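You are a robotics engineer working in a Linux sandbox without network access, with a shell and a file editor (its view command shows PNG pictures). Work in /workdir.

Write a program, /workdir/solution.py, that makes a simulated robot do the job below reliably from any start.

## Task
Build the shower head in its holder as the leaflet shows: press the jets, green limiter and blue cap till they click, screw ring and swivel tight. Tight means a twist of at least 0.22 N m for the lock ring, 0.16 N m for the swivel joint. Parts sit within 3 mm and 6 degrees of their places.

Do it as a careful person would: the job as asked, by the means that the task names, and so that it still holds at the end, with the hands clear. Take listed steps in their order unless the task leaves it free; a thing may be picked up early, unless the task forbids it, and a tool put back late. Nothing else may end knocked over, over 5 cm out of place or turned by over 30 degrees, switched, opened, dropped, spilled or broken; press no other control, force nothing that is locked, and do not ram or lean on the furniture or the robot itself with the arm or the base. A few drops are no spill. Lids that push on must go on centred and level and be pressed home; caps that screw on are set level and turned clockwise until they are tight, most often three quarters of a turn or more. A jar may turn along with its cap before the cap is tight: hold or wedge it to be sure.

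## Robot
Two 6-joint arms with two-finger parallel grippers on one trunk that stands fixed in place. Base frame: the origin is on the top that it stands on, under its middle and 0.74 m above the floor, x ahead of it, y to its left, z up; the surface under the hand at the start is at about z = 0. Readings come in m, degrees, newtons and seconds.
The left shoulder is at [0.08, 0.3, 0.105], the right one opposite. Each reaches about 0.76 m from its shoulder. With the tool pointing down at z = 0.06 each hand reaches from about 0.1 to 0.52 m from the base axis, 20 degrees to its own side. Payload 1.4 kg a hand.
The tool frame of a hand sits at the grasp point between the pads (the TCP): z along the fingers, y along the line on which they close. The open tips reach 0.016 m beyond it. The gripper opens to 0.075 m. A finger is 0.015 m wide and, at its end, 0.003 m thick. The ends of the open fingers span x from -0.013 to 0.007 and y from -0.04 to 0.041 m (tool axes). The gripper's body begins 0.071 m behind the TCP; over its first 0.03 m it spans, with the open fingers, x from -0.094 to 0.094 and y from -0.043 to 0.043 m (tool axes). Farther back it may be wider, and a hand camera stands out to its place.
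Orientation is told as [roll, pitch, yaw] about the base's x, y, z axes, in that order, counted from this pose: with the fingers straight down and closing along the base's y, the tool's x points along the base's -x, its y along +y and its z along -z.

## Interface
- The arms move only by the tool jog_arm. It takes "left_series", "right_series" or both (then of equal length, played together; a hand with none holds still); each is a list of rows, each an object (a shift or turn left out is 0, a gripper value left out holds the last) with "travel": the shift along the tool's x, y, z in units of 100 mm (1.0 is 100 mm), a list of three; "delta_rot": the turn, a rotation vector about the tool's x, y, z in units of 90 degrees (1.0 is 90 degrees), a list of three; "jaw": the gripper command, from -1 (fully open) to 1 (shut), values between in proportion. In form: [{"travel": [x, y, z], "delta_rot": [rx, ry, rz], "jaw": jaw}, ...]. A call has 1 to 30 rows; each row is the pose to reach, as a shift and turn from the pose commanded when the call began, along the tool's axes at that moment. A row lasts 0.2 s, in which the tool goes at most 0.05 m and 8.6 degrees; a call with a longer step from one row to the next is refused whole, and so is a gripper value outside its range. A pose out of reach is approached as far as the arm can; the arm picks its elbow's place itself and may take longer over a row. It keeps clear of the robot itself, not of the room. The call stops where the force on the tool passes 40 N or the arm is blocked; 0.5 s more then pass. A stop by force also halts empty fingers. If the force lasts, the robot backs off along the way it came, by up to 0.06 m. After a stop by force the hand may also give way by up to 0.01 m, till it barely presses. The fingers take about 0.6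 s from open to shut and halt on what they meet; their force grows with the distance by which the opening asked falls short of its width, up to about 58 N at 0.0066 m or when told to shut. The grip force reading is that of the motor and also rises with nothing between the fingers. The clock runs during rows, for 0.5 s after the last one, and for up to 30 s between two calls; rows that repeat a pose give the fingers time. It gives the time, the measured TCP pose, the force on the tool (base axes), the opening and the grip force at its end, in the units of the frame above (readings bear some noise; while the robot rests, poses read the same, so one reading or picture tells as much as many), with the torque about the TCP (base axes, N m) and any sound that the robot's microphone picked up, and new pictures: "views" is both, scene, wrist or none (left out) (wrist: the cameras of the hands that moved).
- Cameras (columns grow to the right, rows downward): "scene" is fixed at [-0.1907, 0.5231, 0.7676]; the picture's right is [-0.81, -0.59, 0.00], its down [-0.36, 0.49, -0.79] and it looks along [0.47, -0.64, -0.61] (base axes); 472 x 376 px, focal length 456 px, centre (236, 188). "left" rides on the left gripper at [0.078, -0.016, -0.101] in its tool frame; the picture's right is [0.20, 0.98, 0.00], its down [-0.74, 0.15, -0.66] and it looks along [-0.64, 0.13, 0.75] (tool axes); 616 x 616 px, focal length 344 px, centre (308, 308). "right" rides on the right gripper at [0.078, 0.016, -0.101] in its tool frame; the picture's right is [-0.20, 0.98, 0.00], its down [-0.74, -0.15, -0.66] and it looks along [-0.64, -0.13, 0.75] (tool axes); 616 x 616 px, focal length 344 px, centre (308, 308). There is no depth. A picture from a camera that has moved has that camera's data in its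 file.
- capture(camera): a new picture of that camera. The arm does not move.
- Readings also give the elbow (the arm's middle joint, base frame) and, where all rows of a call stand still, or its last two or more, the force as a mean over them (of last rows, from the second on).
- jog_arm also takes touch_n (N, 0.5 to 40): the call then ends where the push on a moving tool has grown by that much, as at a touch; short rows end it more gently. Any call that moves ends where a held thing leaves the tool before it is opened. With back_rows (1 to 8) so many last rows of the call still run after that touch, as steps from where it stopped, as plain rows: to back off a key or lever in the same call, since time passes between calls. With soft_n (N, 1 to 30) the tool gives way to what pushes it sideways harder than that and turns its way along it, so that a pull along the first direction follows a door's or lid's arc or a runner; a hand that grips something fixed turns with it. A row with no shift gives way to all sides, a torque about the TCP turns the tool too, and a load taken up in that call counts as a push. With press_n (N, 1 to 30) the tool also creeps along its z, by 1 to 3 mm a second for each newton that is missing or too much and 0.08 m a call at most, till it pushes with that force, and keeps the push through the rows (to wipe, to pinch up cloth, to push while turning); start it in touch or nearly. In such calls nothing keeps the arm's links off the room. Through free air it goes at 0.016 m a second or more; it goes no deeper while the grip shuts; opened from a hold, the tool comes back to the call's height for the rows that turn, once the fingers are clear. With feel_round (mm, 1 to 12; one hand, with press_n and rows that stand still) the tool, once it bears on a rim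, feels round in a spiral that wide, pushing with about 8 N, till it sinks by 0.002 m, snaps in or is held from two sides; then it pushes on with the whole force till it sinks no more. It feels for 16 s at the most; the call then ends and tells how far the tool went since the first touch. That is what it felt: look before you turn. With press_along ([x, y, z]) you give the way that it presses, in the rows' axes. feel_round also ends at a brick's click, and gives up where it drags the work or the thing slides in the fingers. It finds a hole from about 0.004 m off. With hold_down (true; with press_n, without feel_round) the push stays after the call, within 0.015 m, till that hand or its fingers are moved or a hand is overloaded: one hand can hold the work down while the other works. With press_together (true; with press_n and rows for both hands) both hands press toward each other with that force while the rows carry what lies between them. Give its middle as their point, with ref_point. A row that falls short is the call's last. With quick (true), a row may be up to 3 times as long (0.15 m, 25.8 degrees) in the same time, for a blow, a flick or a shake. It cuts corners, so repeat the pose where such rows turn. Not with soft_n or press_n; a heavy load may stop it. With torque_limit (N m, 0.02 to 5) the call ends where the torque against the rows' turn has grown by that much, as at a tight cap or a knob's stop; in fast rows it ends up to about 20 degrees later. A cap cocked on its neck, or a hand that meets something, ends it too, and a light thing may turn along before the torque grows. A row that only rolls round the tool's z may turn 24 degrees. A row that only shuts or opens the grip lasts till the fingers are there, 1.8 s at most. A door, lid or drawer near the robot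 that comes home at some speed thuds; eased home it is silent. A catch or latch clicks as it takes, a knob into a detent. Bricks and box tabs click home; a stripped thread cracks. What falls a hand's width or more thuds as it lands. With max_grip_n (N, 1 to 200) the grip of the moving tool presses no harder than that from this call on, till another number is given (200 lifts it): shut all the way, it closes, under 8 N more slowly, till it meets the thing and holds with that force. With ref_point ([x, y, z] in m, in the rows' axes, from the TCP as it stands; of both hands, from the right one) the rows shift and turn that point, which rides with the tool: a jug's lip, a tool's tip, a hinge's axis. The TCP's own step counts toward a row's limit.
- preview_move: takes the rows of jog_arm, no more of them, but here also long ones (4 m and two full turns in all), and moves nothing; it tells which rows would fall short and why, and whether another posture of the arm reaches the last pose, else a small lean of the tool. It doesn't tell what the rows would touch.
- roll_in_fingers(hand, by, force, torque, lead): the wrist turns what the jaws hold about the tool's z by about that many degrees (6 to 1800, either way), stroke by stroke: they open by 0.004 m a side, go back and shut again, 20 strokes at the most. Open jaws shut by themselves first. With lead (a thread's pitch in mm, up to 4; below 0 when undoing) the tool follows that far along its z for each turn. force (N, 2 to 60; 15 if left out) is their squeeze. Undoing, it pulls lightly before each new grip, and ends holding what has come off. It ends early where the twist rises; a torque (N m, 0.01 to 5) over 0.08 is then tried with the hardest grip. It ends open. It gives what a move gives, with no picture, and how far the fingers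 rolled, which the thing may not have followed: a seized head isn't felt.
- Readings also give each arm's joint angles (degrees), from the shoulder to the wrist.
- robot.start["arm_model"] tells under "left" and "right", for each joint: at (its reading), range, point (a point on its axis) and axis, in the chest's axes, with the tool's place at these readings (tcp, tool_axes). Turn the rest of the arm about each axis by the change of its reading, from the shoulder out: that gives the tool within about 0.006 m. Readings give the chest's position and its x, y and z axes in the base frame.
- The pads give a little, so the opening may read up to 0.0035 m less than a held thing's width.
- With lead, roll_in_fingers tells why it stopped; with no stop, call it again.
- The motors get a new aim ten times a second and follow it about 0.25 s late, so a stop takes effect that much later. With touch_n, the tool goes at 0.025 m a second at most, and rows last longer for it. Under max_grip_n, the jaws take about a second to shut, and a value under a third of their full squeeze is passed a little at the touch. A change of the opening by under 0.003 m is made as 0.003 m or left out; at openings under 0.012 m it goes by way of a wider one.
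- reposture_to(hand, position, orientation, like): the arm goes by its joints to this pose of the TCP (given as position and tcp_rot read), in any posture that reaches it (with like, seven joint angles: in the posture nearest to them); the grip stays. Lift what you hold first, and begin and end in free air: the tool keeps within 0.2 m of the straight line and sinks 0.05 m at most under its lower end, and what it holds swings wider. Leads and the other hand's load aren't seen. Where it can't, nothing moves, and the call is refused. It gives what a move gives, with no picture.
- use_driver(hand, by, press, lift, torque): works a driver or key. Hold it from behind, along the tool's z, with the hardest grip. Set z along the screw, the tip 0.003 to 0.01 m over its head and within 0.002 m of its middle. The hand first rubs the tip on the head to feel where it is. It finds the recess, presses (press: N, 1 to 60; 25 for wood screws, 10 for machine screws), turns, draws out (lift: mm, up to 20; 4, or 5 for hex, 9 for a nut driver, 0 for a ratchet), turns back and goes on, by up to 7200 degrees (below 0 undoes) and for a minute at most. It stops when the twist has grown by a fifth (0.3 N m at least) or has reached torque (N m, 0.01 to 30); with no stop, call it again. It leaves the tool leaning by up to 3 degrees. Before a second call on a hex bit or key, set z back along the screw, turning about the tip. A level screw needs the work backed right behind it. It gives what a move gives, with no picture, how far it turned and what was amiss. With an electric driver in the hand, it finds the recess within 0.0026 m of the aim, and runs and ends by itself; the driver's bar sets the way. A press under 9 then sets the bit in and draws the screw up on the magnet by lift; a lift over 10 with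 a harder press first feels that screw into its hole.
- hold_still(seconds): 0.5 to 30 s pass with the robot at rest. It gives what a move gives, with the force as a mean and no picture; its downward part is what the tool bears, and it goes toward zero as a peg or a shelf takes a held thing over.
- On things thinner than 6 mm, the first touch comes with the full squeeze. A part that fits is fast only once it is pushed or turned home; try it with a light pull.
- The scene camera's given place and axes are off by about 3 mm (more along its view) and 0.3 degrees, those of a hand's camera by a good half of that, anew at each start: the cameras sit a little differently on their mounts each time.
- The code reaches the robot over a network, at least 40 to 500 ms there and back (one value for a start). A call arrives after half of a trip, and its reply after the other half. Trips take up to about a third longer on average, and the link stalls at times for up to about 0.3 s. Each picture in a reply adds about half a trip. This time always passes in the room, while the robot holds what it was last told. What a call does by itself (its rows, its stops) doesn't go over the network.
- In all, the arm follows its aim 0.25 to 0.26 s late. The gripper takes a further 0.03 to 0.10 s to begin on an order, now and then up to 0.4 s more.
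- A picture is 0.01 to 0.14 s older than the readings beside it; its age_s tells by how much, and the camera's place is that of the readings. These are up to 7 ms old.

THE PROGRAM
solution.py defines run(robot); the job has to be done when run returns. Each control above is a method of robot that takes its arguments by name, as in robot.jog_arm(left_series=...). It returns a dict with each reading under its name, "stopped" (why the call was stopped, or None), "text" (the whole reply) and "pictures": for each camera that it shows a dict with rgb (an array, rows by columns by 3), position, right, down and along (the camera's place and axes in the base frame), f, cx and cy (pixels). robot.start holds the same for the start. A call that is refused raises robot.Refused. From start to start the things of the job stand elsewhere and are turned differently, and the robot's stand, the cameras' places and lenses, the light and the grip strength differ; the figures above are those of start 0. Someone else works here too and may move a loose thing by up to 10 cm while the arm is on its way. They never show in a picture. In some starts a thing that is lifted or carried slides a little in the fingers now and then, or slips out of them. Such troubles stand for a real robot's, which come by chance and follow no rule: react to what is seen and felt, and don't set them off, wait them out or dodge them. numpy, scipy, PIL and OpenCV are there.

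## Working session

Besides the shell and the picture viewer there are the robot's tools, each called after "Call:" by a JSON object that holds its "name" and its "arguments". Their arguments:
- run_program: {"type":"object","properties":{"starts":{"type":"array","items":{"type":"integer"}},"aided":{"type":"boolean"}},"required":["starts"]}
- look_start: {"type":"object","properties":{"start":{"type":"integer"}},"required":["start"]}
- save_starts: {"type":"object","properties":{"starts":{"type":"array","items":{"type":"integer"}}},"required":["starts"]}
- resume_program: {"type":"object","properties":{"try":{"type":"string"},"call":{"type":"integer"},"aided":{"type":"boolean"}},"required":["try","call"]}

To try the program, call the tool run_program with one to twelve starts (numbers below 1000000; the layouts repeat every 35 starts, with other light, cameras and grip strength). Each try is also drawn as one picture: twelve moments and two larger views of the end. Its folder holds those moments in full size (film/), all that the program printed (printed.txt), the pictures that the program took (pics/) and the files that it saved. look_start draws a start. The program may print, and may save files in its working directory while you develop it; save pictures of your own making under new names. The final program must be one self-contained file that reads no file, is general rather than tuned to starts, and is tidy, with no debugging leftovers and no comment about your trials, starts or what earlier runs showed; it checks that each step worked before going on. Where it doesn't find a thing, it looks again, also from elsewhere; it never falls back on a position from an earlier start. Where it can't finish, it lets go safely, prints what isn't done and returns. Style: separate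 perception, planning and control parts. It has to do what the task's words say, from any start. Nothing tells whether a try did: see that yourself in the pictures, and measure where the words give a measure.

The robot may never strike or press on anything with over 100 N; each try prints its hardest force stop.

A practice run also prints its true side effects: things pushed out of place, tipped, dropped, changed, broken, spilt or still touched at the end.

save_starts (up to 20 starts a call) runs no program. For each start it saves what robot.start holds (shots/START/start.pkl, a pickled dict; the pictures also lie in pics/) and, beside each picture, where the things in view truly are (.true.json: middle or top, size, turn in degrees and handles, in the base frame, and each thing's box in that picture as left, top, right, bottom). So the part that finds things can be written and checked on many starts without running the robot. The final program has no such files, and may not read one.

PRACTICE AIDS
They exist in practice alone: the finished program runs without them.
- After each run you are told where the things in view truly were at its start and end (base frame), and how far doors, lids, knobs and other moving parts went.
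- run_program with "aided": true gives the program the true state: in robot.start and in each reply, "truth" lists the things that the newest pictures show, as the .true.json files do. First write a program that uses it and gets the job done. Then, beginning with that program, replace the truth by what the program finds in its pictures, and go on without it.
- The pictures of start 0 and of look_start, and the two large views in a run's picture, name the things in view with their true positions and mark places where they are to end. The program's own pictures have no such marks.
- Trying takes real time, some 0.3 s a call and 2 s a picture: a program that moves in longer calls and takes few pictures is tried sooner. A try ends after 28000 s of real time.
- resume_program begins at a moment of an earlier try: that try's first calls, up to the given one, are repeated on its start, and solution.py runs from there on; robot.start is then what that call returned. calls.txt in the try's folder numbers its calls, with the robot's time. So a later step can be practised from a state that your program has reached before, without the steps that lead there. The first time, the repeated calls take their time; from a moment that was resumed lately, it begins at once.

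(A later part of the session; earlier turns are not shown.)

```bash
cd /workdir && cat src/j_fit.py
```

```text
# =============================================================================
# Control: putting a part in
# =============================================================================

FRICTION_TWIST = 0.23  # N m: the most that the joints' friction adds to the twist that is read


class Fitting:
    """One step of the leaflet, from the moment that a hand holds the part.

    mark is the plate's pose as the hand has last seen it; held and yaw tell how the hand comes at the part.
    """

    def __init__(self, hand, step):
        self.hand, self.step, self.scene, self.planner = hand, step, hand.scene, hand.planner
        self.mark, self.entry, self.held = self.scene.holder @ self.scene.plate, None, None
        self.offset, self.yaw, self.height = np.zeros(3), 0.0, step.free
        self.part = Thing(step.kind, self.mark @ shift(step.spot + UP * step.home))
        self.hover = self.planner.hover_height(step)
        self.left, self.fast = False, step.fixing == "rest"
        hand.sounds.clear()

    def part_pose(self, height, turn=0.0):
        return stance(carry(self.mark, self.step.spot) + self.offset + UP * height, self.yaw + turn)

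    def tool_pose(self, height, turn=0.0):
        return self.part_pose(height, turn) @ inverse(self.held)

    def foot(self):
        """Where the foot of the held part is, from the middle of its place at the level of the bench."""
        return (self.hand.pose @ self.held)[:3, 3] - carry(self.mark, self.step.spot)

    def plan_on(self, held, entry):
        self.held, self.entry, self.offset = held, entry, np.zeros(3)
        self.yaw = entry.yaw + wrapped(bearing(self.mark[:, 0]) - bearing(self.scene.holder[:, 0]))

    # ---- looking

    def sight_mark(self, picture):
        """Finds the plate, which has some play in the holder, by what the part is to be lined up with."""
        seen = self.hand.calibrate(picture)
        holder, doubt = (self.scene.holder, picture.doubt(self.scene.holder)) if seen is None else (seen, 0)
        body, at = self.step.guide
        guide = Estimate(body, holder @ self.scene.plate @ at, spread((0.6, 0.6, 0.1), (0.05, 0.05, 0.6)) + doubt)
        found = guide.refine(picture, [screen for screen in self.hand.screens()[1:] if screen[0] is not body], 0.4)
        if not found and seen is None:
            return
        top = UP * max(self.step.mouth - at[2, 3], 0)
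        place = carry(guide.pose, top) - UP * at[2, 3] - top
        self.mark = stance(place, bearing((guide.pose if body is PLATE else holder @ self.scene.plate)[:, 0]))
        if found and seen is not None and body in (PLATE, STEM):
            plate = inverse(stance(holder[:3, 3], bearing(holder[:, 0]))) @ self.mark
            self.scene.plate = between(self.scene.plate, stance(plate[:3, 3] * (1, 1, 0), bearing(plate[:, 0])), 0.5)

    def look_from_near(self, tool, body, pose, shunned=()):
        """A picture of a body on the holder from near a tool pose."""
        joints = self.planner.vantage(self.hand, tool, body, pose, shunned)
        self.hand.travel(self.hand.joints_for(tool) if joints is None else joints)
        picture = self.hand.picture()
        if self.hand.load:
            self.hand.watch_load(picture)
        self.sight_mark(picture)
        return picture

    def in_place(self):
        """Looks whether the part sits in its place, fast or not, and notes how high."""
        step, hand, tried = self.step, self.hand, []
        least = 0.45 if step.kind.colour == "pale" else 0.6
        if self.part not in self.scene.built:
            self.scene.built.append(self.part)
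        for _ in range(3):
            near = hand.pose if self.left else self.tool_pose(self.hover)
            picture = self.look_from_near(near, step.kind.body, self.part.pose, tried)
            tried.append(hand.joints)
            expected = self.mark @ shift(step.spot + UP * (step.home if self.fast else self.height))
            part = Estimate(step.kind.body, expected, spread((0.7, 0.7, 2.5), (1, 1, 2)))
            screens = [screen for screen in self.scene.screens() if screen[0] is not part.body]
            shown = picture.shows(carry(inverse(picture.pose) @ expected, step.kind.cloud)).mean() > 0.5
            if shown and part.refine(picture, screens, least) and part.match.count > 20:
                self.height = (part.pose - self.mark)[2, 3]
                if step.home - 2.5 * MM < self.height < (step.home if self.fast else step.free) + 2.5 * MM:
                    return True
        self.scene.built.remove(self.part)
        self.scene.upset.add(step.kind)
        hand.survey(picture)
        if step.kind.bored:
            self.look_on_stem(picture)
        return False

    def look_on_stem(self, picture):
        """Notes the part as loose if it hangs on the stem, too high or turned."""
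        kind, doubt = self.step.kind, spread((1, 1, 3), (3, 3, 5)) + picture.doubt(self.mark)
        poses = [self.mark @ stance(UP * height, yaw) for height in np.arange(self.step.free + 4 * MM, 0.1, 8 * MM)
                 for yaw in (range(0, 90, 10) if kind.square else (0,))]
        match = max((locate(picture, kind.body, pose, doubt, self.scene.screens()) for pose in poses),
                    key=lambda match: match.quality * (match.count > 40))
        pose = picture.pose @ match.pose
        if match.quality > 0.55 and (pose - self.mark)[2, 3] > self.step.free + 2 * MM:
            self.scene.note(Thing(kind, pose, 100, propped=True))

    # ---- putting in

    def line_up(self):
        """Carries the part over its place and measures both."""
        hand, (body, at) = self.hand, self.step.guide
        for count in range(4):
            entry = self.planner.entry(hand, self.step, hand.load.pose)
            if not entry:
                raise Trouble(f"the {self.step.kind.name} can't be put in as it is held")
            self.plan_on(hand.load.pose, entry)
            if count == 0:
                self.look_from_near(self.tool_pose(self.hover), body, self.mark @ at)
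                continue
            hand.travel(hand.joints_for(self.tool_pose(self.hover)))
            if hand.watch_load(hand.picture()) < 0.45 and self.step.kind.square:
                raise Trouble(f"the {self.step.kind.name} sits askew in the fingers")
            if tilt_of(hand.pose @ hand.load.pose) < 4:
                break
        self.plan_on(hand.load.pose, self.entry)

    def enter(self):
        """Dips the part at its place and around it till it passes the rim."""
        hand, step = self.hand, self.step
        depth = min(6 * MM, step.mouth - step.free + 2 * MM)
        rings = [radius * MM * out for radius, count in ((0, 3), (1.1, 6), (2.2, 10))
                 for out in spokes(np.arange(count) * math.tau / count)]
        hand.move_straight(self.tool_pose(step.mouth + 9 * MM))
        trailing = np.zeros(3)
        for aside in rings:
            self.offset = aside - trailing
            hand.glide_down(self.tool_pose(step.mouth - depth), depth + 5 * MM)
            foot = self.foot()
            if foot[2] < step.mouth - min(3.2 * MM, step.mouth - step.free - 1.2 * MM) or self.clicked():
                self.offset = foot * (1, 1, 0)
                return
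            trailing = trailing + 0.5 * (foot - aside) * (1, 1, 0)
            if length(trailing) > 5 * MM:
                break
        if self.foot()[2] > step.mouth + 5 * MM:
            hand.take_as_inverted()
        self.offset = np.zeros(3)
        raise Trouble(f"the {step.kind.name} doesn't go in")

    def lower(self):
        """Slides the part down as far as it goes freely."""
        hand, step = self.hand, self.step
        if self.foot()[2] > step.free + 6 * MM:
            hand.move_straight(self.tool_pose(step.free + 4 * MM))
        for depth, turn in ((2, 0), (4, 3), (4, -3), (6, 0)):
            if self.foot()[2] < step.free + 1.2 * MM:
                return
            hand.send(hand.aims_for([hand.joints_for(self.tool_pose(step.free - depth * MM, turn))] * 2))
        if self.foot()[2] > step.free + 2.5 * MM:
            raise Trouble(f"the {step.kind.name} sticks on its way down")

    def leave(self):
        """Opens the fingers and goes up till they are clear of the part."""
        hand, step = self.hand, self.step
        hand.let_go()
        self.left = True
        hand.rise(UP * (self.hover - step.home + (0.01 if step.spot.any() else -0.01)))

    def put_in(self):
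        step = self.step
        self.line_up()
        try:
            self.enter()
            self.lower()
        except Trouble:
            self.hand.move_straight(self.tool_pose(self.hover))
            raise
        if step.fixing == "snap":
            self.push(range(9, 25, 3))
        elif step.fixing == "screw":
            self.turn(self.foot()[2], self.entry.stroke)
        self.leave()
        self.fast |= step.fixing == "snap" and self.clicked()

    # ---- making fast

    def come_down(self, way):
        """Brings the empty hand down to the part in its place, for holding or for pressing it."""
        hand = self.hand
        hold, entry = self.planner.best_hold(hand, self.step, way)
        hand.opening = hold.width and opened(hold.width)
        self.plan_on(hold.pose, entry)
        above = self.tool_pose(self.height + 0.025)
        hand.travel(hand.joints_for(above))
        picture, kind = hand.picture(), self.step.kind
        self.sight_mark(picture)
        part = Estimate(kind.body, self.part_pose(self.height), spread((1, 1, 1), (0.5, 0.5, 1)))
        if part.refine(picture, [screen for screen in self.scene.screens() if screen[0] is not kind.body]):
            self.mark = shift((part.pose - self.part_pose(self.height))[:3, 3]) @ self.mark
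        hand.move_straight(self.tool_pose(self.height + 0.008))
        hand.approach(self.tool_pose(self.height))

    def secure(self):
        if self.step.fixing == "screw":
            self.screw()
        else:
            self.press_from_above()

    def clicked(self):
        return any("snap" in sound or "click" in sound for sound in self.hand.sounds)

    def push(self, forces):
        """Pushes straight down, harder each time, till the part clicks."""
        hand = self.hand
        joints, point = hand.joints, carry(self.mark, self.step.spot) + UP * self.step.free
        for force in forces:
            if self.clicked() or not hand.send([hand.pressing_down(joints, point, force)] * 2):
                break

    def press_from_above(self):
        """Presses the part with the tips of the shut fingers."""
        hand = self.hand
        self.come_down(pressing)
        hand.glide_down(self.tool_pose(self.height - 6 * MM), 0.006)
        self.push(range(12, 37, 4))
        hand.relax()
        hand.rise(UP * 0.03)
        hand.grip(opened(self.step.kind.grip_width))
        self.fast = self.clicked()

    def screw(self):
        """Turns the part clockwise, stroke by stroke, till it is tight."""
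        hand, step = self.hand, self.step
        self.come_down(holding)
        to_go = (self.height - step.home) / PITCH * 360 + 450
        while to_go > 0:
            hand.shut_on(Load(step.kind, self.held, step.kind.grip_width))
            self.offset = self.foot() * (1, 1, 0)
            turned, self.fast = self.turn(self.foot()[2], self.entry.stroke)
            if self.fast:
                return self.leave()
            to_go -= turned
            self.height, self.offset = max(self.height - PITCH * turned / 360, step.home), np.zeros(3)
            hand.let_go()
            way_back = [self.tool_pose(self.height + 3 * MM, -turn) for turn in np.r_[turned:0:-10, 0]]
            hand.follow([hand.joints_for(pose) for pose in way_back])
            hand.approach(self.tool_pose(self.height), 0.003)
        self.pull_off()
        raise Trouble(f"the {step.kind.name} doesn't get tight")

    def pull_off(self):
        """Tries the part with a light pull. If it comes, it hasn't taken the thread; a ring is then upside down."""
        hand, kind = self.hand, self.step.kind
        hand.shut_on(Load(kind, self.held, kind.grip_width))
        before = self.foot()[2]
        hand.move_straight(self.tool_pose(before + 0.018))
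        if self.foot()[2] < before + 0.011:
            return self.leave()
        self.scene.built.remove(self.part)
        self.left = False
        hand.move_straight(self.tool_pose(self.hover))
        hand.take_as_inverted()

    def turn(self, height, stroke):
        """One stroke under a light push; gives how far the hand turned and whether the part is tight."""
        hand = self.hand

        def aims(turns):
            goals = [hand.joints_for(self.tool_pose(height - PITCH * turn / 360, -turn)) for turn in turns]
            return [hand.pushing(aim, self.part_pose(height)[:3, 3], -3 * UP) for aim in hand.aims_for(goals)]

        def turned():
            return wrapped(self.yaw - bearing((hand.pose @ self.held)[:, 0]))

        if hand.send(aims(range(5, stroke + 1, 5)), torque_limit=0.17):
            return turned(), False
        self.offset, twists, widths = self.foot() * (1, 1, 0), [], []
        for turn in np.arange(turned() + 2, stroke + 6, 2):
            hand.send(aims([turn]) * 2)
            twists.append(hand.torque[2])
            widths.append(hand.width)
            if twists[-1] > self.step.twist + FRICTION_TWIST:
                return turned(), True
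            rolling_off_corners = np.ptp(widths[-5:]) > 0.25 * MM
            if len(twists) > 5 and max(twists[-4:]) < 0.15 and not rolling_off_corners:
                break
        slipping = len(twists) > 20 and np.median(twists[-20:]) > self.step.twist + FRICTION_TWIST / 2
        return max(turned(), 10), slipping
```

```bash
cd /workdir && cat src/i_hand.py
```

```text
# =============================================================================
# Control: looking, taking and setting down
# =============================================================================

def squared_up(held, kind):
    """A part's pose in the tool's frame once the closing pads have centred it."""
    if abs(held[1, 2]) > 0.7:
        return shift(-Y * carry(held, kind.middle)[1]) @ held
    band = UP * carry(inverse(held), 0.012 * UP)[2]
    held = turning(held[:3, 2], held[:3, 2] * (1, 0, 1), carry(held, band)) @ held
    held = shift(-Y * carry(held, band)[1]) @ held
    return held if kind.square else held @ about(UP, bearing(held[1, :2]) - 90)


class Hand(Arm):
    """An arm that looks about, finds its way and handles parts."""

    def __init__(self, robot, side, scene):
        super().__init__(robot, side)
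        self.scene, self.planner = scene, None

    @property
    def held(self):
        """What the hand holds, with its pose in the world."""
        return [Thing(self.load.kind, self.pose @ self.load.pose)] if self.load else []

    def screens(self):
        return self.scene.screens() + [(thing.kind.body, thing.pose) for thing in self.held]

    def draw_in(self):
        """From the starting pose to above the arm's own stand."""
        self.follow([self.joints - (0, 42, 0, 0, 0, 0)])
        self.take_aim()
        self.follow([DRAWN_IN])

    def calibrate(self, picture):
        """Learns from the holder if the picture shows it; gives its pose as seen from here, or None."""
        holder = self.scene.holder
        screens = self.screens()[1:] if self.scene.leaflet is not None else []
        match = locate(picture, HOLDER, holder, picture.doubt(holder) + spread(0.7, 0.2), screens)
        if match.quality < 0.55 or match.count < (60 if len(self.calibration.views) > 3 else 150):
            return None
        self.calibration.learn(picture.joints, match, holder)
        return picture.pose @ match.pose

    def survey(self, picture):
        self.scene.update(picture, self.planner.in_the_way(self, self.joints), self.held)

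    def look(self):
        picture = self.picture()
        self.calibrate(picture)
        self.survey(picture)
        return picture

    def travel(self, joints, look=True):
        """Goes to a joint goal. Fingers that have no room to open or shut here do so only there."""
        opening, router = self.opening, self.planner.router(self, np.linspace(self.width, self.opening, 5))
        if self.load or abs(opening - self.width) < 4 * MM or router.gaps(self.joints)[1] > 0.025:
            return self.take_route(joints, look)
        self.opening = self.width
        self.take_route(joints, False)
        self.grip(opening)

    def take_route(self, joints, look):
        """Where the arm is stopped on its way, it comes back and takes more care from then on."""
        route = np.array([self.joints, *self.planner.route(self, joints)])
        try:
            self.follow(route[1:], look=look)
        except Blocked:
            self.planner.caution = min(self.planner.caution + 0.01, 0.03)
            to_stops = Router.span(route, self.joints)
            leg = np.argmin(to_stops[:-1] + to_stops[1:] - Router.span(route[:-1], route[1:]))
            self.follow(route[leg::-1])
            raise

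    def travel_over(self, tool, height=HOVER):
        self.travel(self.joints_for(shift(way_up(self.linkage, tool, height)) @ tool))

    def lift(self, look=False):
        """Leaves the bench."""
        self.rise(way_up(self.linkage, self.pose), look)

    def park(self):
        if np.abs(self.joints - self.parking).max() > 3:
            self.travel(self.parking, look=False)

    def get_bearings(self):
        """Calibrates the arm by looking at the holder from all sides."""
        pictures, middle = [], self.scene.holder[:3, 3] + UP * 0.02
        far = max(0.0, length(middle - self.linkage.root) - 0.5)
        for yaw, lean, distance in ((0, 25, 0.33), (-60, 10, 0.28), (-30, 35, 0.25), (30, 0, 0.26), (70, 25, 0.27),
                                    (-20, 0, 0.3), (40, 35, 0.3), (0, 15, 0.22)):
            router = self.planner.router(self, OPEN)
            joints = self.planner.view(router, middle, distance + far, yaw, lean, (0.08, 0.045, 0.03))
            if joints is not None and len(self.calibration.views) < 5:
                self.travel(joints)
                pictures.append(self.picture())
                self.calibrate(pictures[-1])
        for picture in pictures:
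            self.scene.refine_leaflet(picture)
        for picture in pictures:
            self.scene.update(picture, self.planner.in_the_way(self, picture.joints))

    def rise(self, way, look=False):
        """Goes straight along a way, as far as the arm can."""
        for share in (1, 0.7, 0.45, 0.2):
            pose = shift(way * share) @ self.pose
            if self.linkage.room(self.calibration.solve(pose)) > 0.5:
                return self.move_straight(pose, look)

    def look_again_at(self, planned):
        """Gives a part as it is seen now, and the picture."""
        planned.merit *= 0.3
        picture = self.look()
        near = [thing for thing in self.scene.of_kind(planned.kind) if length(thing.place - planned.place) < 0.04]
        if not near:
            raise Missing(planned, "has been moved")
        return min(near, key=lambda thing: length(thing.place - planned.place)), picture

    def hover_over(self, grasp):
        """Goes over a part and looks; gives the part as now seen if it still lies as the grasp expects."""
        planned, self.opening = grasp.thing, opened(grasp.hold.width)
        self.travel_over(grasp.tool)
        thing, picture = self.look_again_at(planned)
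        if not thing.lies_like(planned, math.inf):
            self.planner.failures.append(grasp)
        router = self.planner.router(self, self.opening, without=thing)
        free = self.planner.ease(router, grasp.tool, 0) > -math.inf
        return (thing, picture) if free and thing.lies_like(planned, 0.008) else (None, None)

    def close_on(self, grasp, thing, picture):
        """Goes down over a part, following it by eye, and shuts the fingers on it."""
        kind, planned = thing.kind, grasp.thing
        estimate = Estimate(kind.body, thing.pose, thing.doubt(1.5, 4) + picture.doubt(thing.pose))

        def tool_pose():
            estimate.refine(picture, self.scene.screens())
            if estimate.match.count > 15 and estimate.match.quality < (0.25 if kind.chrome else 0.35):
                self.scene.forget(thing)
                raise Missing(thing, "isn't where it was seen")
            lying = abs(planned.pose[2, 2]) < 0.9
            yaw = bearing(estimate.pose[:, 2]) - bearing(planned.pose[:, 2]) if lying else 0
            return stance(carry(estimate.pose, kind.middle), yaw) @ shift(-planned.place) @ grasp.tool

        self.move_straight(shift(way_up(self.linkage, grasp.tool, 0.016)) @ tool_pose(), look=True)
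        picture = self.picture()
        goal = tool_pose()
        for _ in range(2):
            self.approach(goal)
            picture = self.picture()
            goal = tool_pose()
            if length((goal - self.pose)[:3, 3]) < 1.8 * MM:
                break
        self.scene.forget(thing)
        held = squared_up(inverse(self.pose) @ estimate.pose, kind)
        self.shut_on(Load(kind, held, grasp.hold.width), 4 * MM if thing.upright else 7 * MM)

    def shut_on(self, load, tolerance=4 * MM):
        """Shuts the fingers and checks by their opening that they hold the load; the pads give a little."""
        self.grip(0)
        if abs(self.width + 1.5 * MM - load.width) > tolerance:
            self.grip(opened(load.width))
            raise Missing(Thing(load.kind, self.pose @ load.pose), "wasn't gripped as planned")
        self.load = load._replace(width=max(load.width, self.width + 1.5 * MM))

    def watch_load(self, picture):
        """Measures how the part sits between the pads, along which it may have slid and turned; gives how well
        it matches."""
        kind, held, tool = self.load.kind, self.load.pose, self.pose
        screens, pads = self.scene.screens(), (0, 0, 0.011)

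        def fitted(pose, millimetres, degrees):
            in_pads = np.kron(np.eye(2), pose[:3, :3])
            doubt = in_pads.T @ spread((millimetres, 0.4, millimetres), (0.7, degrees, 1.5)) @ in_pads
            return locate(picture, kind.body, tool @ pose, doubt, screens)

        match = fitted(held, 0.9, 1)
        others = [about(Y, turn, pads) @ held for turn in (0, -9, 9)]
        if kind.square and match.quality < 0.5:
            others += [held @ about(UP, spin) for spin in range(-45, 45, 6)]
        slid = max((fitted(pose, 2.5, 5) for pose in others), key=lambda each: each.quality)
        match = slid if slid.quality > match.quality + 0.1 else match
        if match.quality > 0.3:
            self.load = self.load._replace(pose=self.calibration.mount @ match.pose)
        return match.quality

    def take_as_inverted(self):
        """Concludes that the held part is the other way up than it was thought to be, if it can be."""
        if self.load.kind.reversible:
            self.load = self.load._replace(pose=self.load.pose @ about(Y, 180, self.load.kind.middle))

    def take(self, grasp):
        """Takes a part and lifts it; False if it doesn't lie as the grasp expects."""
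        try:
            thing, picture = self.hover_over(grasp)
            if not thing:
                return False
            self.close_on(grasp, thing, picture)
        except Trouble:
            self.planner.failures.append(grasp)
            raise
        if thing.propped:
            self.rise(UP * max(0.11 - thing.pose[2, 3], 0.02), look=True)
        else:
            self.lift(look=True)
        self.watch_load(self.picture())
        return True

    def let_go(self):
        self.relax()
        load, self.load = self.load, None
        self.grip(opened(load.width))

    def put_down(self, pose):
        """Lowers the held part onto the bench till it stands, and leaves it."""
        kind = self.load.kind
        for depth in np.arange(2.5, 14, 2.5) * MM:
            goal = shift(-UP * depth) @ pose @ inverse(self.load.pose)
            self.glide_down(goal, depth + 0.008)
            if (self.pose - goal)[2, 3] > 1.5 * MM:
                break
        placed = kind.settled(self.held[0].pose)
        self.let_go()
        self.scene.loose.append(Thing(kind, placed, 10))
        self.lift(look=True)
        self.look()

    def drag(self, haul):
        """Sets the shut fingertips lightly in a part's bore or on the bench behind it, and moves it along."""
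        planned, self.opening = haul.thing, 0.0
        self.travel_over(haul.tool)
        thing, _ = self.look_again_at(planned)
        if length(thing.place - planned.place) > 0.012 or thing.upright != planned.upright:
            return
        self.planner.failures.append(haul)
        tool = shift((thing.place - planned.place) * (1, 1, 0)) @ haul.tool
        self.move_straight(shift(way_up(self.linkage, tool, 0.02)) @ tool)
        self.approach(shift(UP * 2 * MM) @ tool)
        force = -3 * UP * (carry(tool, TIPS)[2] > 0.01)
        path = [shift(haul.way * share) @ tool for share in np.r_[0, 0, 0:1:20j, 1]]
        aims = self.aims_for([self.joints_for(pose) for pose in path])
        self.send([self.pushing(aim, carry(pose, TIPS), force) for aim, pose in zip(aims, path)])
        thing.pose, thing.merit = shift((self.pose - tool)[:3, 3] * (1, 1, 0)) @ thing.pose, 1.0
        self.relax()
        self.lift()
        self.scene.unseen[:] = True
        self.look()
```

```bash
cd /workdir && sed -n '/^#19[0-9] /,/^#268 /p' runs/059_start124/log.txt | cut -c1-200 | head -150
```

```text
#193 put_down (-23 201 2) now jet(-27 190 10)55/0 T(-24 189 10)/0
#193 plan jet (-27 190 10) T(-24 189 10)/0 tilt0 0 by left tilt 0 w 22 ease 47.6 direct [4s]
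#208 close_on (0.2 -0.0 28.5) ax(-0.1 0.0) q0.87/73 w 0.0204
#209   load (-0.0 -0.2 28.7) ax(-0.4 -0.1) d(-0.2 -0.2 0.2) 0.3deg q0.93/44 0.93 w 0.0204
#210   load (-0.1 -0.2 28.9) ax(-0.6 -0.1) d(-0.0 -0.0 0.2) 0.2deg q0.73/44 0.75 w 0.0204
#210 sight_mark holder q0.69/252 guide q0.80/162 mark (-1.2 -1.1 0.1) plate (-0.0 0.1) -0.0
#211   load (-0.1 -0.2 29.1) ax(-0.9 -0.0) d(-0.1 0.0 0.1) 0.2deg q0.72/44 0.74 w 0.0204
#211 line_up yaw -124 stroke 0 ease 22.0
#214 enter (-4.7 -8.2 -1.5) (-2.7 -3.5 -1.5)
Trying again: the jet doesn't go in.
#217   load (-0.0 -0.2 28.8) ax(-0.9 -0.1) d(0.1 -0.0 -0.3) 0.1deg q0.93/44 0.93 w 0.0204
#221 put_down (-20 200 0) now jet(-23 191 10)40/0 T(-17 191 10)/0 [3s]
#221 plan jet (-23 191 10) T(-17 191 10)/0 tilt0 0 by left tilt 0 w 22 ease 47.6 direct [3s]
#234 close_on (0.4 0.0 29.2) ax(0.2 -0.0) q0.86/70 w 0.0204
#235   load (0.3 -0.2 29.3) ax(0.1 -0.1) d(-0.1 -0.2 0.1) 0.1deg q0.93/44 0.93 w 0.0204
#236   load (0.5 -0.0 29.4) ax(-0.0 0.0) d(0.2 0.1 0.1) 0.1deg q0.78/42 0.80 w 0.0204
#236 sight_mark holder q0.69/249 guide q0.79/162 mark (-0.8 -0.6 0.1) plate (-0.0 0.0) -0.1
#237   load (0.4 -0.1 29.4) ax(-0.1 -0.0) d(-0.0 -0.1 0.1) 0.1deg q0.75/43 0.82 w 0.0204
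#237 line_up yaw -124 stroke 0 ease 22.0
#239 enter (-5.8 -8.4 -0.9)
Trying again: the jet doesn't go in.
#242   load (0.3 -0.2 29.4) ax(-0.2 -0.0) d(-0.2 -0.1 -0.1) 0.1deg q0.93/43 0.93 w 0.0204
#246 put_down (-20 200 0) now jet(-25 188 10)39/0 T(-19 188 10)/0 [3s]
#246 plan jet (-25 188 10) T(-19 188 10)/0 tilt0 0 by left tilt 0 w 22 ease 47.6 direct [3s]
#260 close_on (-0.1 -0.0 28.6) ax(0.2 0.0) q0.86/70 w 0.0204
#261   load (-0.0 -0.1 28.7) ax(0.2 -0.0) d(0.0 -0.1 0.1) 0.0deg q0.93/41 0.93 w 0.0204
#262   load (0.1 -0.0 28.8) ax(0.1 0.0) d(0.1 0.1 0.1) 0.1deg q0.76/41 0.75 w 0.0204
#262 sight_mark holder q0.67/250 guide q0.76/162 mark (-0.8 -1.0 0.0) plate (-0.0 0.0) -0.1
#263   load (0.1 0.0 28.9) ax(-0.1 0.1) d(-0.0 0.0 0.1) 0.2deg q0.80/42 0.81 w 0.0204
#263 line_up yaw -124 stroke 0 ease 22.0
#266 enter (-4.8 -7.6 -1.6) (-3.6 -4.5 -1.6)
Trying again: the jet doesn't go in.
#269   load (0.3 -0.1 28.8) ax(0.0 -0.0) d(0.2 -0.2 -0.1) 0.2deg q0.92/43 0.92 w 0.0204
#273 put_down (-20 200 0) now jet(-25 189 10)40/0 T(-19 189 10)/0 [3s]
#273 plan jet (-25 189 10) T(-19 189 10)/0 tilt0 0 by left tilt 0 w 22 ease 47.6 direct [4s]
#287 close_on (-0.7 -0.0 29.6) ax(-0.1 0.0) q0.87/73 w 0.0204
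      #288 !! stopped in row 8 (left hand): the held thing left the tool; the commanded pose is now the measured one
Trying again: the jet slipped out of the fingers.
#290 search True jet(60 -203 10)19 jet(-30 167 13)16 [4s]
#290 plan jet (60 -203 10) T(64 -205 10)/180 tilt0 180 by right tilt -156 w 27 ease 24.3 relay to 120 [5s]
#302 close_on (-3.4 0.0 7.9) ax(22.9 -0.0) q0.70/85 w 0.0255
#303   load (-3.9 0.1 7.9) ax(22.8 -0.4) d(-0.5 0.1 0.1) 0.4deg q0.97/62 0.97 w 0.0255
#304   load (-4.0 0.1 8.1) ax(22.8 -0.7) d(-0.1 0.0 0.1) 0.3deg q0.97/62 0.97 w 0.0255
#308 put_down (8 -348 19) now jet(8 -343 13)34/104 T(13 -347 13)/104
#308 plan jet (8 -343 13) T(13 -347 13)/104 tilt0 104 by right tilt -66 w 22 ease 19.0 relay to 16
#315 close_on (-18.0 -0.0 21.7) ax(52.3 0.0) q0.89/72 w 0.0204
#316   load (-19.1 0.1 21.3) ax(52.2 0.2) d(-1.1 0.1 -0.4) 0.2deg q0.97/33 0.97 w 0.0204
#317   load (-19.1 0.1 21.3) ax(52.2 0.2) d(-0.0 0.0 0.0) 0.1deg q0.97/33 0.98 w 0.0204
#321 put_down (9 -372 2) now jet(2 -382 13)35/58 T(7 -386 13)/58
#321 plan jet (2 -382 13) T(7 -386 13)/58 tilt0 58 by right tilt 54 w 22 ease 23.3 relay to 0
#329 close_on (16.6 0.0 25.8) ax(-46.0 -0.0) q0.79/83 w 0.0204
#330   load (16.3 0.3 25.4) ax(-45.7 -1.0) d(-0.3 0.3 -0.4) 1.1deg q0.91/64 0.91 w 0.0204
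#331   load (16.3 0.3 25.4) ax(-45.7 -1.2) d(0.0 0.1 -0.0) 0.2deg q0.92/64 0.93 w 0.0204
#335 put_down (-50 -460 0) now jet(-49 -461 11)56/0 T(-45 -463 10)/0
#335 plan jet (-49 -461 11) T(-45 -463 10)/0 tilt0 0 by right tilt 30 w 22 ease 45.2 direct
#341 close_on (10.0 -0.0 28.7) ax(-28.2 0.0) q0.87/90 w 0.0204
#342   load (9.7 0.1 28.8) ax(-27.9 0.2) d(-0.3 0.1 0.1) 0.3deg q0.93/56 0.94 w 0.0204
#343   load (9.6 0.2 28.8) ax(-27.7 0.2) d(-0.1 0.1 0.0) 0.3deg q0.91/55 0.91 w 0.0204
#343 sight_mark holder q0.72/274 guide q0.76/200 mark (-1.2 1.7 -0.2) plate (-0.1 0.0) 0.0
#344   load (9.5 0.2 28.9) ax(-27.5 0.2) d(-0.0 -0.0 0.1) 0.2deg q0.90/55 0.90 w 0.0204
#344 line_up yaw 5 stroke 0 ease 25.9
#349 enter (-2.2 5.2 -0.8) (-1.1 2.4 -0.8) (-0.6 1.1 -0.6) (0.6 0.3 -3.4)
#354 push True F [0.8, -1.1, 16.1] (-1.3 -2.3 -2.7)
#358 sight_mark holder q0.73/313 guide q0.78/226 mark (-0.6 0.3 -0.2) plate (-0.1 0.1) 0.0
#358 in_place jet True fast True h 0.1 q0.86/51 shown 1.00 T(-30 -36 23)/0
#358 plan jet (-30 167 13) T(-26 165 13)/104 tilt0 104 by right tilt -66 w 22 ease 22.7 relay to 16 [4s]
#368 close_on (-18.8 -0.0 22.0) ax(52.4 0.0) q0.84/72 w 0.0204
#369   load (-19.6 0.0 21.6) ax(52.3 0.0) d(-0.8 0.0 -0.5) 0.2deg q0.98/32 0.98 w 0.0204
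#370   load (-19.5 0.1 21.4) ax(52.3 0.1) d(0.1 0.1 -0.1) 0.1deg q0.98/32 0.98 w 0.0204
#374 put_down (9 -342 2) now jet(1 -353 13)34/58 T(7 -356 13)/58 [3s]
#374 plan jet (1 -353 13) T(7 -356 13)/58 tilt0 58 by right tilt 54 w 22 ease 23.3 relay to 0
#381 close_on (16.9 -0.0 24.9) ax(-46.1 0.0) q0.79/81 w 0.0204
#382   load (16.6 0.3 25.1) ax(-46.1 -1.2) d(-0.3 0.3 0.1) 1.2deg q0.95/64 0.94 w 0.0204
#383   load (16.6 0.4 25.2) ax(-46.2 -1.3) d(-0.0 0.1 0.1) 0.2deg q0.93/64 0.93 w 0.0204
#387 put_down (-50 -460 0) now jet(-49 -463 12)55/1 T(-44 -464 10)/0
#387 plan jet (-49 -463 12) T(-44 -464 10)/0 tilt0 1 by right tilt 0 w 22 ease 47.6 direct
#397 close_on (-0.2 0.0 29.3) ax(0.1 -0.0) q0.91/69 w 0.0204
#398   load (-0.5 0.2 28.9) ax(0.0 0.1) d(-0.3 0.2 -0.4) 0.1deg q0.95/42 0.95 w 0.0204
      #400 !! heard: thud
#402 DROP jet from (64 -242 92) -> (-30 -36 23)/0 (-30 32 23)/0 (38 32 23)/0 (107 -216 13)/104
Trying again: the jet slipped out of the fingers.
#405 sight_mark holder q0.84/176 guide q0.78/110 mark (-0.4 0.2 0.2) plate (-0.1 0.1) -0.1
#406 sight_mark holder q0.78/172 guide q0.85/114 mark (-0.1 0.1 0.2) plate (-0.1 0.1) -0.1
#407 sight_mark holder q0.91/113 guide q0.92/45 mark (-0.0 -0.2 0.0) plate (-0.1 0.1) -0.1
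#407 in_place jet False fast False h 1.0 q0.89/115 shown 1.00 
#408 search True jet(103 -214 13)16 [3s]
#408 plan jet (103 -214 13) T(107 -216 13)/104 tilt0 104 by right tilt 114 w 27 ease 24.1 relay to 104
#415 close_on (5.7 -0.0 10.3) ax(-52.3 0.0) q0.87/67 w 0.0252
#416   load (5.5 0.1 10.5) ax(-52.2 0.0) d(-0.2 0.1 0.2) 0.2deg q0.98/39 0.98 w 0.0252
#417   load (5.6 0.1 10.4) ax(-52.3 -0.1) d(0.1 0.0 -0.1) 0.2deg q0.93/39 0.96 w 0.0252
#421 put_down (8 -331 15) now jet(9 -337 13)44/104 T(12 -339 13)/103
#421 plan jet (9 -337 13) T(12 -339 13)/103 tilt0 104 by right tilt 72 w 22 ease 18.1 relay to 16
#427 close_on (17.9 0.0 19.3) ax(-54.5 -0.0) q0.82/84 w 0.0204
#428   load (18.0 0.4 19.3) ax(-54.5 -1.3) d(0.1 0.4 0.0) 1.3deg q0.95/60 0.95 w 0.0204
#429   load (18.0 0.5 19.4) ax(-54.5 -1.4) d(-0.0 0.1 0.0) 0.1deg q0.91/60 0.91 w 0.0204
#433 put_down (7 -369 4) now jet(5 -367 10)58/0 T(8 -369 10)/0
#433 plan jet (5 -367 10) T(8 -369 10)/0 tilt0 0 by right tilt 0 w 22 ease 47.6 direct
#439 close_on (0.1 0.0 28.8) ax(-0.0 -0.0) q0.92/73 w 0.0204
#440   load (-0.1 0.1 28.9) ax(-0.1 0.1) d(-0.2 0.1 0.1) 0.1deg q0.95/42 0.95 w 0.0204
#441   load (0.0 0.2 28.7) ax(-0.1 0.1) d(0.1 0.1 -0.2) 0.1deg q0.86/42 0.86 w 0.0204
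#441 sight_mark holder q0.84/180 guide q0.84/132 mark (-0.6 0.7 -0.1) plate (-0.1 0.1) -0.1
#442   load (0.1 0.3 28.6) ax(-0.1 0.1) d(0.1 0.0 -0.1) 0.0deg q0.84/42 0.87 w 0.0204
#442 line_up yaw -115 stroke 0 ease 22.2
#447 enter (-2.9 2.3 -0.0) (-1.3 0.1 -0.2) (-1.0 0.2 -0.2) (1.7 -0.9 -5.5)
#451 push True F [0.4, -0.1, 17.3] (0.0 -0.5 -1.6)
#455 sight_mark holder q0.87/189 guide q0.83/126 mark (0.7 -0.3 -0.1) plate (-0.1 0.1) -0.1
#455 in_place jet True fast True h 0.1 q0.90/40 shown 1.00 T(39 -36 23)/0
#455 plan spreader (-190 23 7) T(-185 22 7)/0 tilt0 0 by right tilt 10 w 32 ease 37.6 direct [3s]
#465 close_on (1.1 -0.0 21.6) ax(-10.0 0.0) q0.66/182 w 0.0303
#466   load (0.5 0.2 20.7) ax(-10.0 -0.3) d(-0.6 0.2 -0.9) 0.3deg q0.54/161 0.54 w 0.0303
#467   load (0.7 0.2 20.6) ax(-10.0 -0.4) d(0.1 0.0 -0.2) 0.1deg q0.66/161 0.66 w 0.0303
#467 sight_mark holder q0.88/175 guide q0.82/35 mark (0.4 0.2 -0.0) plate (0.0 0.1) -0.1
#468   load (0.7 0.3 20.4) ax(-10.1 -0.3) d(0.0 0.0 -0.1) 0.1deg q0.64/162 0.63 w 0.0303
#468 line_up yaw -5 stroke 0 ease 14.1
#471 enter (-3.6 2.0 -0.4) (-1.2 1.0 -9.4)
#477 sight_mark holder q0.88/218 guide q0.76/48 mark (-0.7 1.1 -0.0) plate (0.1 0.3) -0.1
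#477 in_place spreader True fast True h 0.1 q0.78/162 shown 1.00 T(4 -1 41)/0
#477 plan shell (-25 -206 26) T(-20 -209 24)/0 tilt0 0 by right tilt 20 w 38 ease 39.3 direct
#485 close_on (15.4 0.0 53.4) ax(-19.7 -0.0) q0.71/269 w 0.0363
      #486 !! stopped in row 5 (right hand): the held thing left the tool; the commanded pose is now the measured one
Trying again: the shell slipped out of the fingers.
#488 search True she(-32 -207 24)83 [13s]
#488 plan shell (-32 -207 24) T(-27 -210 24)/0 tilt0 0 by right tilt 20 w 38 ease 39.2 direct
#493 close_on (16.0 -0.0 53.4) ax(-19.6 0.0) q0.69/268 w 0.0363
#494   load (15.6 0.3 53.1) ax(-19.3 -0.2) d(-0.4 0.3 -0.3) 0.3deg q0.75/251 0.75 w 0.0363
#495   load (15.6 0.3 53.1) ax(-19.3 -0.2) d(0.1 -0.0 0.0) 0.1deg q0.66/251 0.66 w 0.0363
#495 sight_mark holder q0.85/58 guide q0.79/34 mark (0.5 0.4 0.1) plate (0.1 0.3) -0.1
#496   load (15.7 0.3 53.1) ax(-19.4 -0.1) d(0.0 -0.0 -0.0) 0.1deg q0.75/251 0.76 w 0.0363
#496 line_up yaw -45 stroke 0 ease 17.6
#498 enter (-0.8 -1.0 -8.4)
#504 sight_mark holder q0.85/175 guide q0.82/61 mark (0.7 -1.4 -0.3) plate (0.1 0.4) -0.1
#504 in_place shell True fast True h 0.2 q0.84/228 shown 0.94 T(4 -2 44)/0
#504 plan lock ring (-88 -366 6) T(-84 -369 6)/0 tilt0 0 by right tilt 20 w 36 ease 44.5 direct
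#509 close_on (3.6 -0.0 22.1) ax(-19.0 0.0) q0.81/126 w 0.0348
#510   load (2.1 0.1 21.4) ax(-18.8 0.3) d(-1.5 0.1 -0.7) 0.4deg q0.85/90 0.85 w 0.0348
      #512 !! heard: thud
#514 DROP lock ring from (5 -251 107) -> (8 -254 6)/0
Trying again: the lock ring slipped out of the fingers.
#517 sight_mark holder q0.93/98 guide q0.94/56 mark (0.2 0.4 -0.0) plate (0.0 0.4) -0.1
#518 sight_mark holder q0.96/113 guide q0.99/48 mark (0.3 0.2 0.5) plate (0.0 0.4) -0.1
#519 sight_mark holder q0.93/106 guide q0.88/48 mark (-0.5 0.5 -0.1) plate (0.0 0.4) -0.1
#519 in_place lock ring False fast False h 5.5 q0.16/132 shown 1.00 
#522 search True loc(4 -252 6)24
#522 plan lock ring (4 -252 6) T(8 -254 6)/0 tilt0 0 by right tilt 20 w 36 ease 44.0 direct
#528 close_on (3.2 0.0 21.2) ax(-19.4 -0.0) q0.83/124 w 0.034
#529   load (2.7 0.1 20.8) ax(-19.2 0.2) d(-0.5 0.1 -0.4) 0.3deg q0.87/89 0.86 w 0.034
#530   load (2.7 0.2 20.7) ax(-18.9 0.3) d(0.0 0.1 -0.1) 0.3deg q0.87/89 0.88 w 0.034
#530 sight_mark holder q0.89/94 guide q0.99/56 mark (0.4 -0.3 0.4) plate (-0.1 0.2) -0.1
#531   load (2.8 0.2 20.7) ax(-18.7 0.2) d(0.1 0.0 -0.0) 0.2deg q0.86/89 0.86 w 0.034
#531 line_up yaw 55 stroke 120 ease 23.5
```

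```bash
cd /workdir && cat src/h_arm.py; sed -n 1,60p dev/harness.py
```

```text
# =============================================================================
# Control: one arm
# =============================================================================

# What a hand holds, with its pose in the tool's frame and its width between the pads.
Load = namedtuple("Load", "kind pose width")


class Arm:
    """Moves an arm by its true pose, making up for the friction and play of its joints."""

    PLAY = np.array([0.17, 0.05, 0.03, 0.04, 0.07, 0.05])
    LAG = np.array([0.27, 0.52, 0.44, 0.42, 0.42, 0.38])
    STIFFNESS = np.array([80.0, 80, 80, 10, 10, 10])

    def __init__(self, robot, side):
        self.robot, self.side, self.linkage = robot, side, Linkage(side)
        self.opening, self.load, self.sounds, self.parking = OPEN, None, [], DRAWN_IN
        told = pose_from_reading(robot.start[f"{side}_position"], robot.start[f"{side}_tcp_rot"])
        self.aim, self.adrift = self.linkage.solve(told), False
        self.note(robot.start)
        picture = Picture(robot.start["pictures"][side], side)
        mount = measure_mount(side, picture, self.width, inverse(told) @ picture.told)
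        self.calibration = Calibration(self.linkage, mount)

    def note(self, reply):
        side, self.reply = self.side, reply
        reading = self.linkage.solve(pose_from_reading(reply[f"{side}_position"], reply[f"{side}_tcp_rot"]))
        stretched = reading is None or reading[2] < 45
        self.reading = np.delete(reply[f"{side}_joint angles"], 2) if stretched else reading
        self.joints = self.reading - self.PLAY * np.clip((self.aim - self.reading) / (0.55 * self.LAG), -1, 1)
        self.width, self.force, self.torque = (reply[f"{side}_{name}"] for name in ("width", "contact_force", "torque"))
        self.sounds += re.findall(r"heard: (.*)", reply.get("text") or "")

    def call(self, control, **arguments):
        try:
            return getattr(self.robot, control)(**arguments)
        except self.robot.Refused as refusal:
            raise Blocked(f"the robot refused a move ({refusal})") from None

    @property
    def pose(self):
        return self.calibration.pose(self.joints)

    def balls(self, joints):
        return true_balls(self.calibration, joints, hand_balls(self.side, self.width, self.load))

    def picture(self):
        """What the hand's camera shows now."""
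        if self.side not in (self.reply.get("pictures") or {}):
            self.reply = {**self.reply, "pictures": self.call("capture", camera=self.side)["pictures"]}
        return HandPicture(self.reply["pictures"][self.side], self.calibration, self.joints, self.width)

    def field_of_view(self, width):
        """A picture that serves only to tell what the camera can see past fingers opened so far."""
        return HandPicture(self.robot.start["pictures"][self.side], self.calibration, self.joints, width)

    def send(self, aims, look=False, **options):
        """Plays joint aims as rows; True if all of them ran."""
        aims = self.paced(aims, 0.045)
        for first in range(0, len(aims), 30):
            batch, back = aims[first:first + 30], inverse(self.linkage.pose(self.aim))
            steps = [untwist(back @ self.linkage.pose(aim)) for aim in batch]
            rows = [{"travel": (step[:3] * 10).tolist(), "delta_rot": (step[3:] * 2 / math.pi).tolist(),
                     "jaw": 1 - 2 * self.opening / OPEN} for step in steps]
            views = "wrist" if look and first + 30 >= len(aims) else "none"
            reply = self.call("jog_arm", **{f"{self.side}_series": rows}, views=views, **options)
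            self.aim = batch[-1]
            self.note(reply)
            short, reset = "out of reach" in reply["text"], "commanded pose is now the measured one" in reply["text"]
            if short or reset or reply["stopped"]:
                self.aim, self.adrift = self.reading, not reset
            self.check_load()
            if short:
                raise Blocked(f"the robot keeps the {self.side} arm from where it was sent")
            if reset or reply["stopped"]:
                return False
        return True

    def check_load(self):
        if self.load and self.width < 0.008:
            load, self.load = self.load, None
            raise Missing(Thing(load.kind, self.pose @ load.pose), "slipped out of the fingers")

    def take_aim(self):
        """Makes the robot's aim known exactly; the hand must be in free air."""
        aim = np.clip(self.reading, Linkage.LOW + 0.5, Linkage.HIGH - 0.5)
        position, orientation = reading_from_pose(self.linkage.pose(aim))
        with contextlib.suppress(Blocked):
            reply = self.call("reposture_to", hand=self.side, position=position, orientation=orientation)
            self.aim, self.adrift = aim, False
            self.note(reply)

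    def trailing(self, joints):
        """How far each joint stays behind its aim; the shoulder's friction grows with the reach."""
        return self.LAG + self.PLAY + (0, self.linkage.wrist_reach(joints) - 0.27, 0, 0, 0, 0)

    def aims_for(self, goals):
        """Aims that lead each joint's goal by what it trails when it moves that way."""
        aims, aim, at = [], self.aim, self.joints
        for goal in goals:
            moving = np.abs(goal - at) > 0.06
            lead = np.sign(goal - at) * self.trailing(goal)
            aim, at = np.where(moving, goal + lead, aim), np.where(moving, goal, at)
            aims.append(np.clip(aim, Linkage.LOW + 0.2, Linkage.HIGH - 0.2))
        return aims

    def paced(self, aims, stride):
        """The aims with others between them, so that no row is longer than the stride or turns too far."""
        rows = []
        for one, other in zip([self.aim, *aims], aims):
            count = 1
            while True:
                stops = np.linspace(one, other, count + 1)
                poses = [self.linkage.pose(stop) for stop in stops]
                steps = [untwist(inverse(a) @ b) for a, b in zip(poses, poses[1:])]
                excess = max(max(length(step[:3]) / stride, length(step[3:]) / 0.14) for step in steps)
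                if excess <= 1:
                    break
                count = max(count + 1, int(count * excess))
            rows += list(stops[1:])
        return rows

    def follow(self, goals, stride=0.03, look=False):
        """Passes through joint goals in free air."""
        rows = self.paced(self.aims_for(goals), stride)
        if not self.send(rows + rows[-1:] * int(look), look):
            raise Blocked(f"the {self.side} arm was stopped on its way")
        if self.adrift:
            self.take_aim()

    def joints_for(self, pose):
        joints = self.calibration.solve(pose)
        if self.linkage.room(joints) < -0.5:
            raise Trouble(f"a pose is out of the {self.side} arm's reach")
        return joints

    def move_straight(self, pose, look=False):
        start = self.pose
        step = untwist(inverse(start) @ pose)
        count = 1 + int(max(length(step[:3]) / 0.008, length(step[3:]) / 0.1))
        self.follow([self.joints_for(between(start, pose, (index + 1) / count)) for index in range(count)], look=look)

    def glide_down(self, pose, rise):
        """Comes down to a pose after a short run-up, so that each joint arrives from one side only."""
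        goals = [self.joints_for(shift(UP * height) @ pose) for height in np.linspace(rise, 0, 2 + round(rise / 0.003))]
        way = np.where(goals[-1] >= goals[0], 1, -1)
        lead = way * self.trailing(goals[0])
        run_up = [goals[0] - lead - way * 0.25] * 2 + [goals[0] + share * lead for share in (0, 0.6, 1)]
        self.send(run_up + [goal + lead for goal in goals])

    def sink(self, depth):
        """Goes on downward from where a glide has ended."""
        self.send([self.aim + self.joints_for(shift(-UP * depth) @ self.pose) - self.joints_for(self.pose)] * 2)

    def approach(self, pose, rise=0.006):
        """Brings the fingertips down to where this pose has them, or to just over what they meet before."""
        offset = UP * 1.5 * MM
        self.glide_down(shift(offset) @ pose, rise)
        for count in range(8):
            miss = carry(self.pose, TIPS) - carry(pose, TIPS)
            if self.force[2] > 5.5 and miss[2] > -0.8 * MM:
                pose, offset = shift(UP * (miss[2] + 1.2 * MM)) @ pose, UP * 1.5 * MM
                self.glide_down(shift(offset) @ pose, rise)
            elif length(miss[:2]) > (1 + count / 5) * MM or miss[2] < -0.8 * MM:
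                offset = np.clip(offset - 0.7 * np.clip(miss - UP * MM, -5 * MM, 5 * MM), -0.012, 0.015)
                self.glide_down(shift(offset) @ pose, rise)
            elif miss[2] > 0.9 * MM:
                self.sink(min(0.85 * miss[2], 3 * MM))
            else:
                break

    def pushing(self, aim, point, force):
        """The aim that adds a force at a point to this one."""
        point = carry(inverse(self.calibration.stand), point)
        jacobian = self.linkage.jacobian(aim + self.calibration.errors(aim), point)
        return aim + np.degrees(force @ jacobian[:3] / self.STIFFNESS)

    def pressing_down(self, joints, point, force):
        """The aim for a hard push. The robot takes an arm far off its aim as blocked, so a push with a stretched
        arm leans outward, where the arm yields less."""
        tool = self.linkage.pose(joints)
        out = unit((tool - self.linkage.pose(self.pushing(joints, point, -5 * UP)))[:3, 3] * (1, 1, 0))
        for lean in np.linspace(0, 0.6, 13):
            aim = self.pushing(joints, point, (out * lean - UP) * force)
            strain = untwist(inverse(tool) @ self.linkage.pose(aim))
            if length(strain[:3]) < 0.12 and length(strain[3:]) < 0.31:
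                break
        return aim

    def relax(self):
        self.send([self.reading] * 2)

    def grip(self, opening):
        self.opening = opening
        self.send([self.aim] * 2)
exec(open('/workdir/dev/lib.py').read())
def load_calls(run):
    f=open(glob.glob(f'/workdir/runs/{run}*')[0]+'/calls.pkl','rb'); out={}
    while True:
        try: n,name,kw,d=pickle.load(f)
        except (EOFError,pickle.UnpicklingError): return out
        out[n]=(name,kw,d)
def decode(d): return {**d,'pictures':{c:{**p,'rgb':cv2.imdecode(p['rgb'],1)} for c,p in d['pictures'].items()}}
def extra(r): return ' | '.join(l for l in r['text'].split('\n') if not l.startswith(('left_','right_','chest','clock','right joints allow','left joints allow','stops so far')))
KIND={'jet insert':JET,'water spreader':SPREADER,'back shell':SHELL,'lock ring':RING,'flow limiter':LIMITER,'swivel joint':SWIVEL,'grit filter':FILTER,'dust cap':CAP}
def all_truth(start):
    seen={}
    for f in glob.glob(f'/workdir/shots/{start}/pics/*.true.json'):
        for t in json.load(open(f))['things']: seen[(t['name'],tuple(t['centre'][:2]))]=t
    return list(seen.values())
def survey_data(run):
    d=pickle.load(open(glob.glob(f'/workdir/runs/{run}*')[0]+'/meta.pkl','rb')); C=load_calls(run); cal=Calibration(Linkage('right'),d['cal'][0]); cal.adopt(*d['cal'][1:]); d['pics']=[]; d['calibration']=cal; d['start']=decode(C[0][2])
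    for tag,side,n,q,w,tr in d['meta']:
        if side in C[n][2]['pictures']: p=HandPicture(decode(C[n][2])['pictures'][side],cal,q,w); p.tag,p.truth=tag,tr; d['pics'].append(p)
    return d
def pics(run,ns,crop=(150,100,470,420),sc=1.5,cols=3,cam=None,gamma=.7):
    C=load_calls(run); ims=[]
    for n in ns:
        for c,data in decode(C[n][2])['pictures'].items():
            if cam in (None,c): ims.append(draw(Picture(data,c),[],sc=sc,crop=crop,gamma=gamma,text=str(n)))
    tile(ims,cols)
def aims_of(C,side='right'):
    """joint aims of each row of each call, by chaining the rows"""
    L=Linkage(side); d=C[0][2]; cmd=pose_from_reading(d[side+'_position'],d[side+'_tcp_rot']); out={}
    for n in sorted(C):
        name,kw,d=C[n]
        if name=='reposture_to' and kw['hand']==side: cmd=pose_from_reading(kw['position'],kw['orientation'])
        if name=='jog_arm' and side+'_series' in kw:
            P=[cmd@twist(np.r_[np.array(r['travel'])/10,np.array(r['delta_rot'])*math.pi/2]) for r in kw[side+'_series']]
            out[n]=[L.solve(p) for p in P]; cmd=P[-1]
            if 'now the measured one' in d['text']: cmd=pose_from_reading(d[side+'_position'],d[side+'_tcp_rot'])
    return out
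def reading(d,side='right'): return Linkage(side).solve(pose_from_reading(d[side+'_position'],d[side+'_tcp_rot']))
class Stop(BaseException): pass
class Replay:
    class Refused(Exception): pass
    def __init__(s,run,last): s.C=load_calls(run); s.n=0; s.last=last; s.start=decode(s.C[0][2])
    def __getattr__(s,name):
        if name.startswith('__'): raise AttributeError(name)
        def call(**kw):
            if s.n+.5 in s.C and s.C[s.n+.5][0]==name: raise s.Refused(s.C.pop(s.n+.5)[2]['refused'])
            s.n+=1
            if s.n>s.last: raise Stop()
            assert s.C[s.n][0]==name,(s.n,name,s.C[s.n][0]); return decode(s.C[s.n][2])
        return call
def replay(run,last):
    """runs the program on the recorded replies till it asks for call last+1; gives the job and the stack's locals"""
    job=Job(Replay(run,last))
    try: job.build()
    except Stop as e:
        tb=e.__traceback__; frames={}
        while tb: frames[tb.tb_frame.f_code.co_name]=tb.tb_frame.f_locals; tb=tb.tb_next
        return job,frames
```

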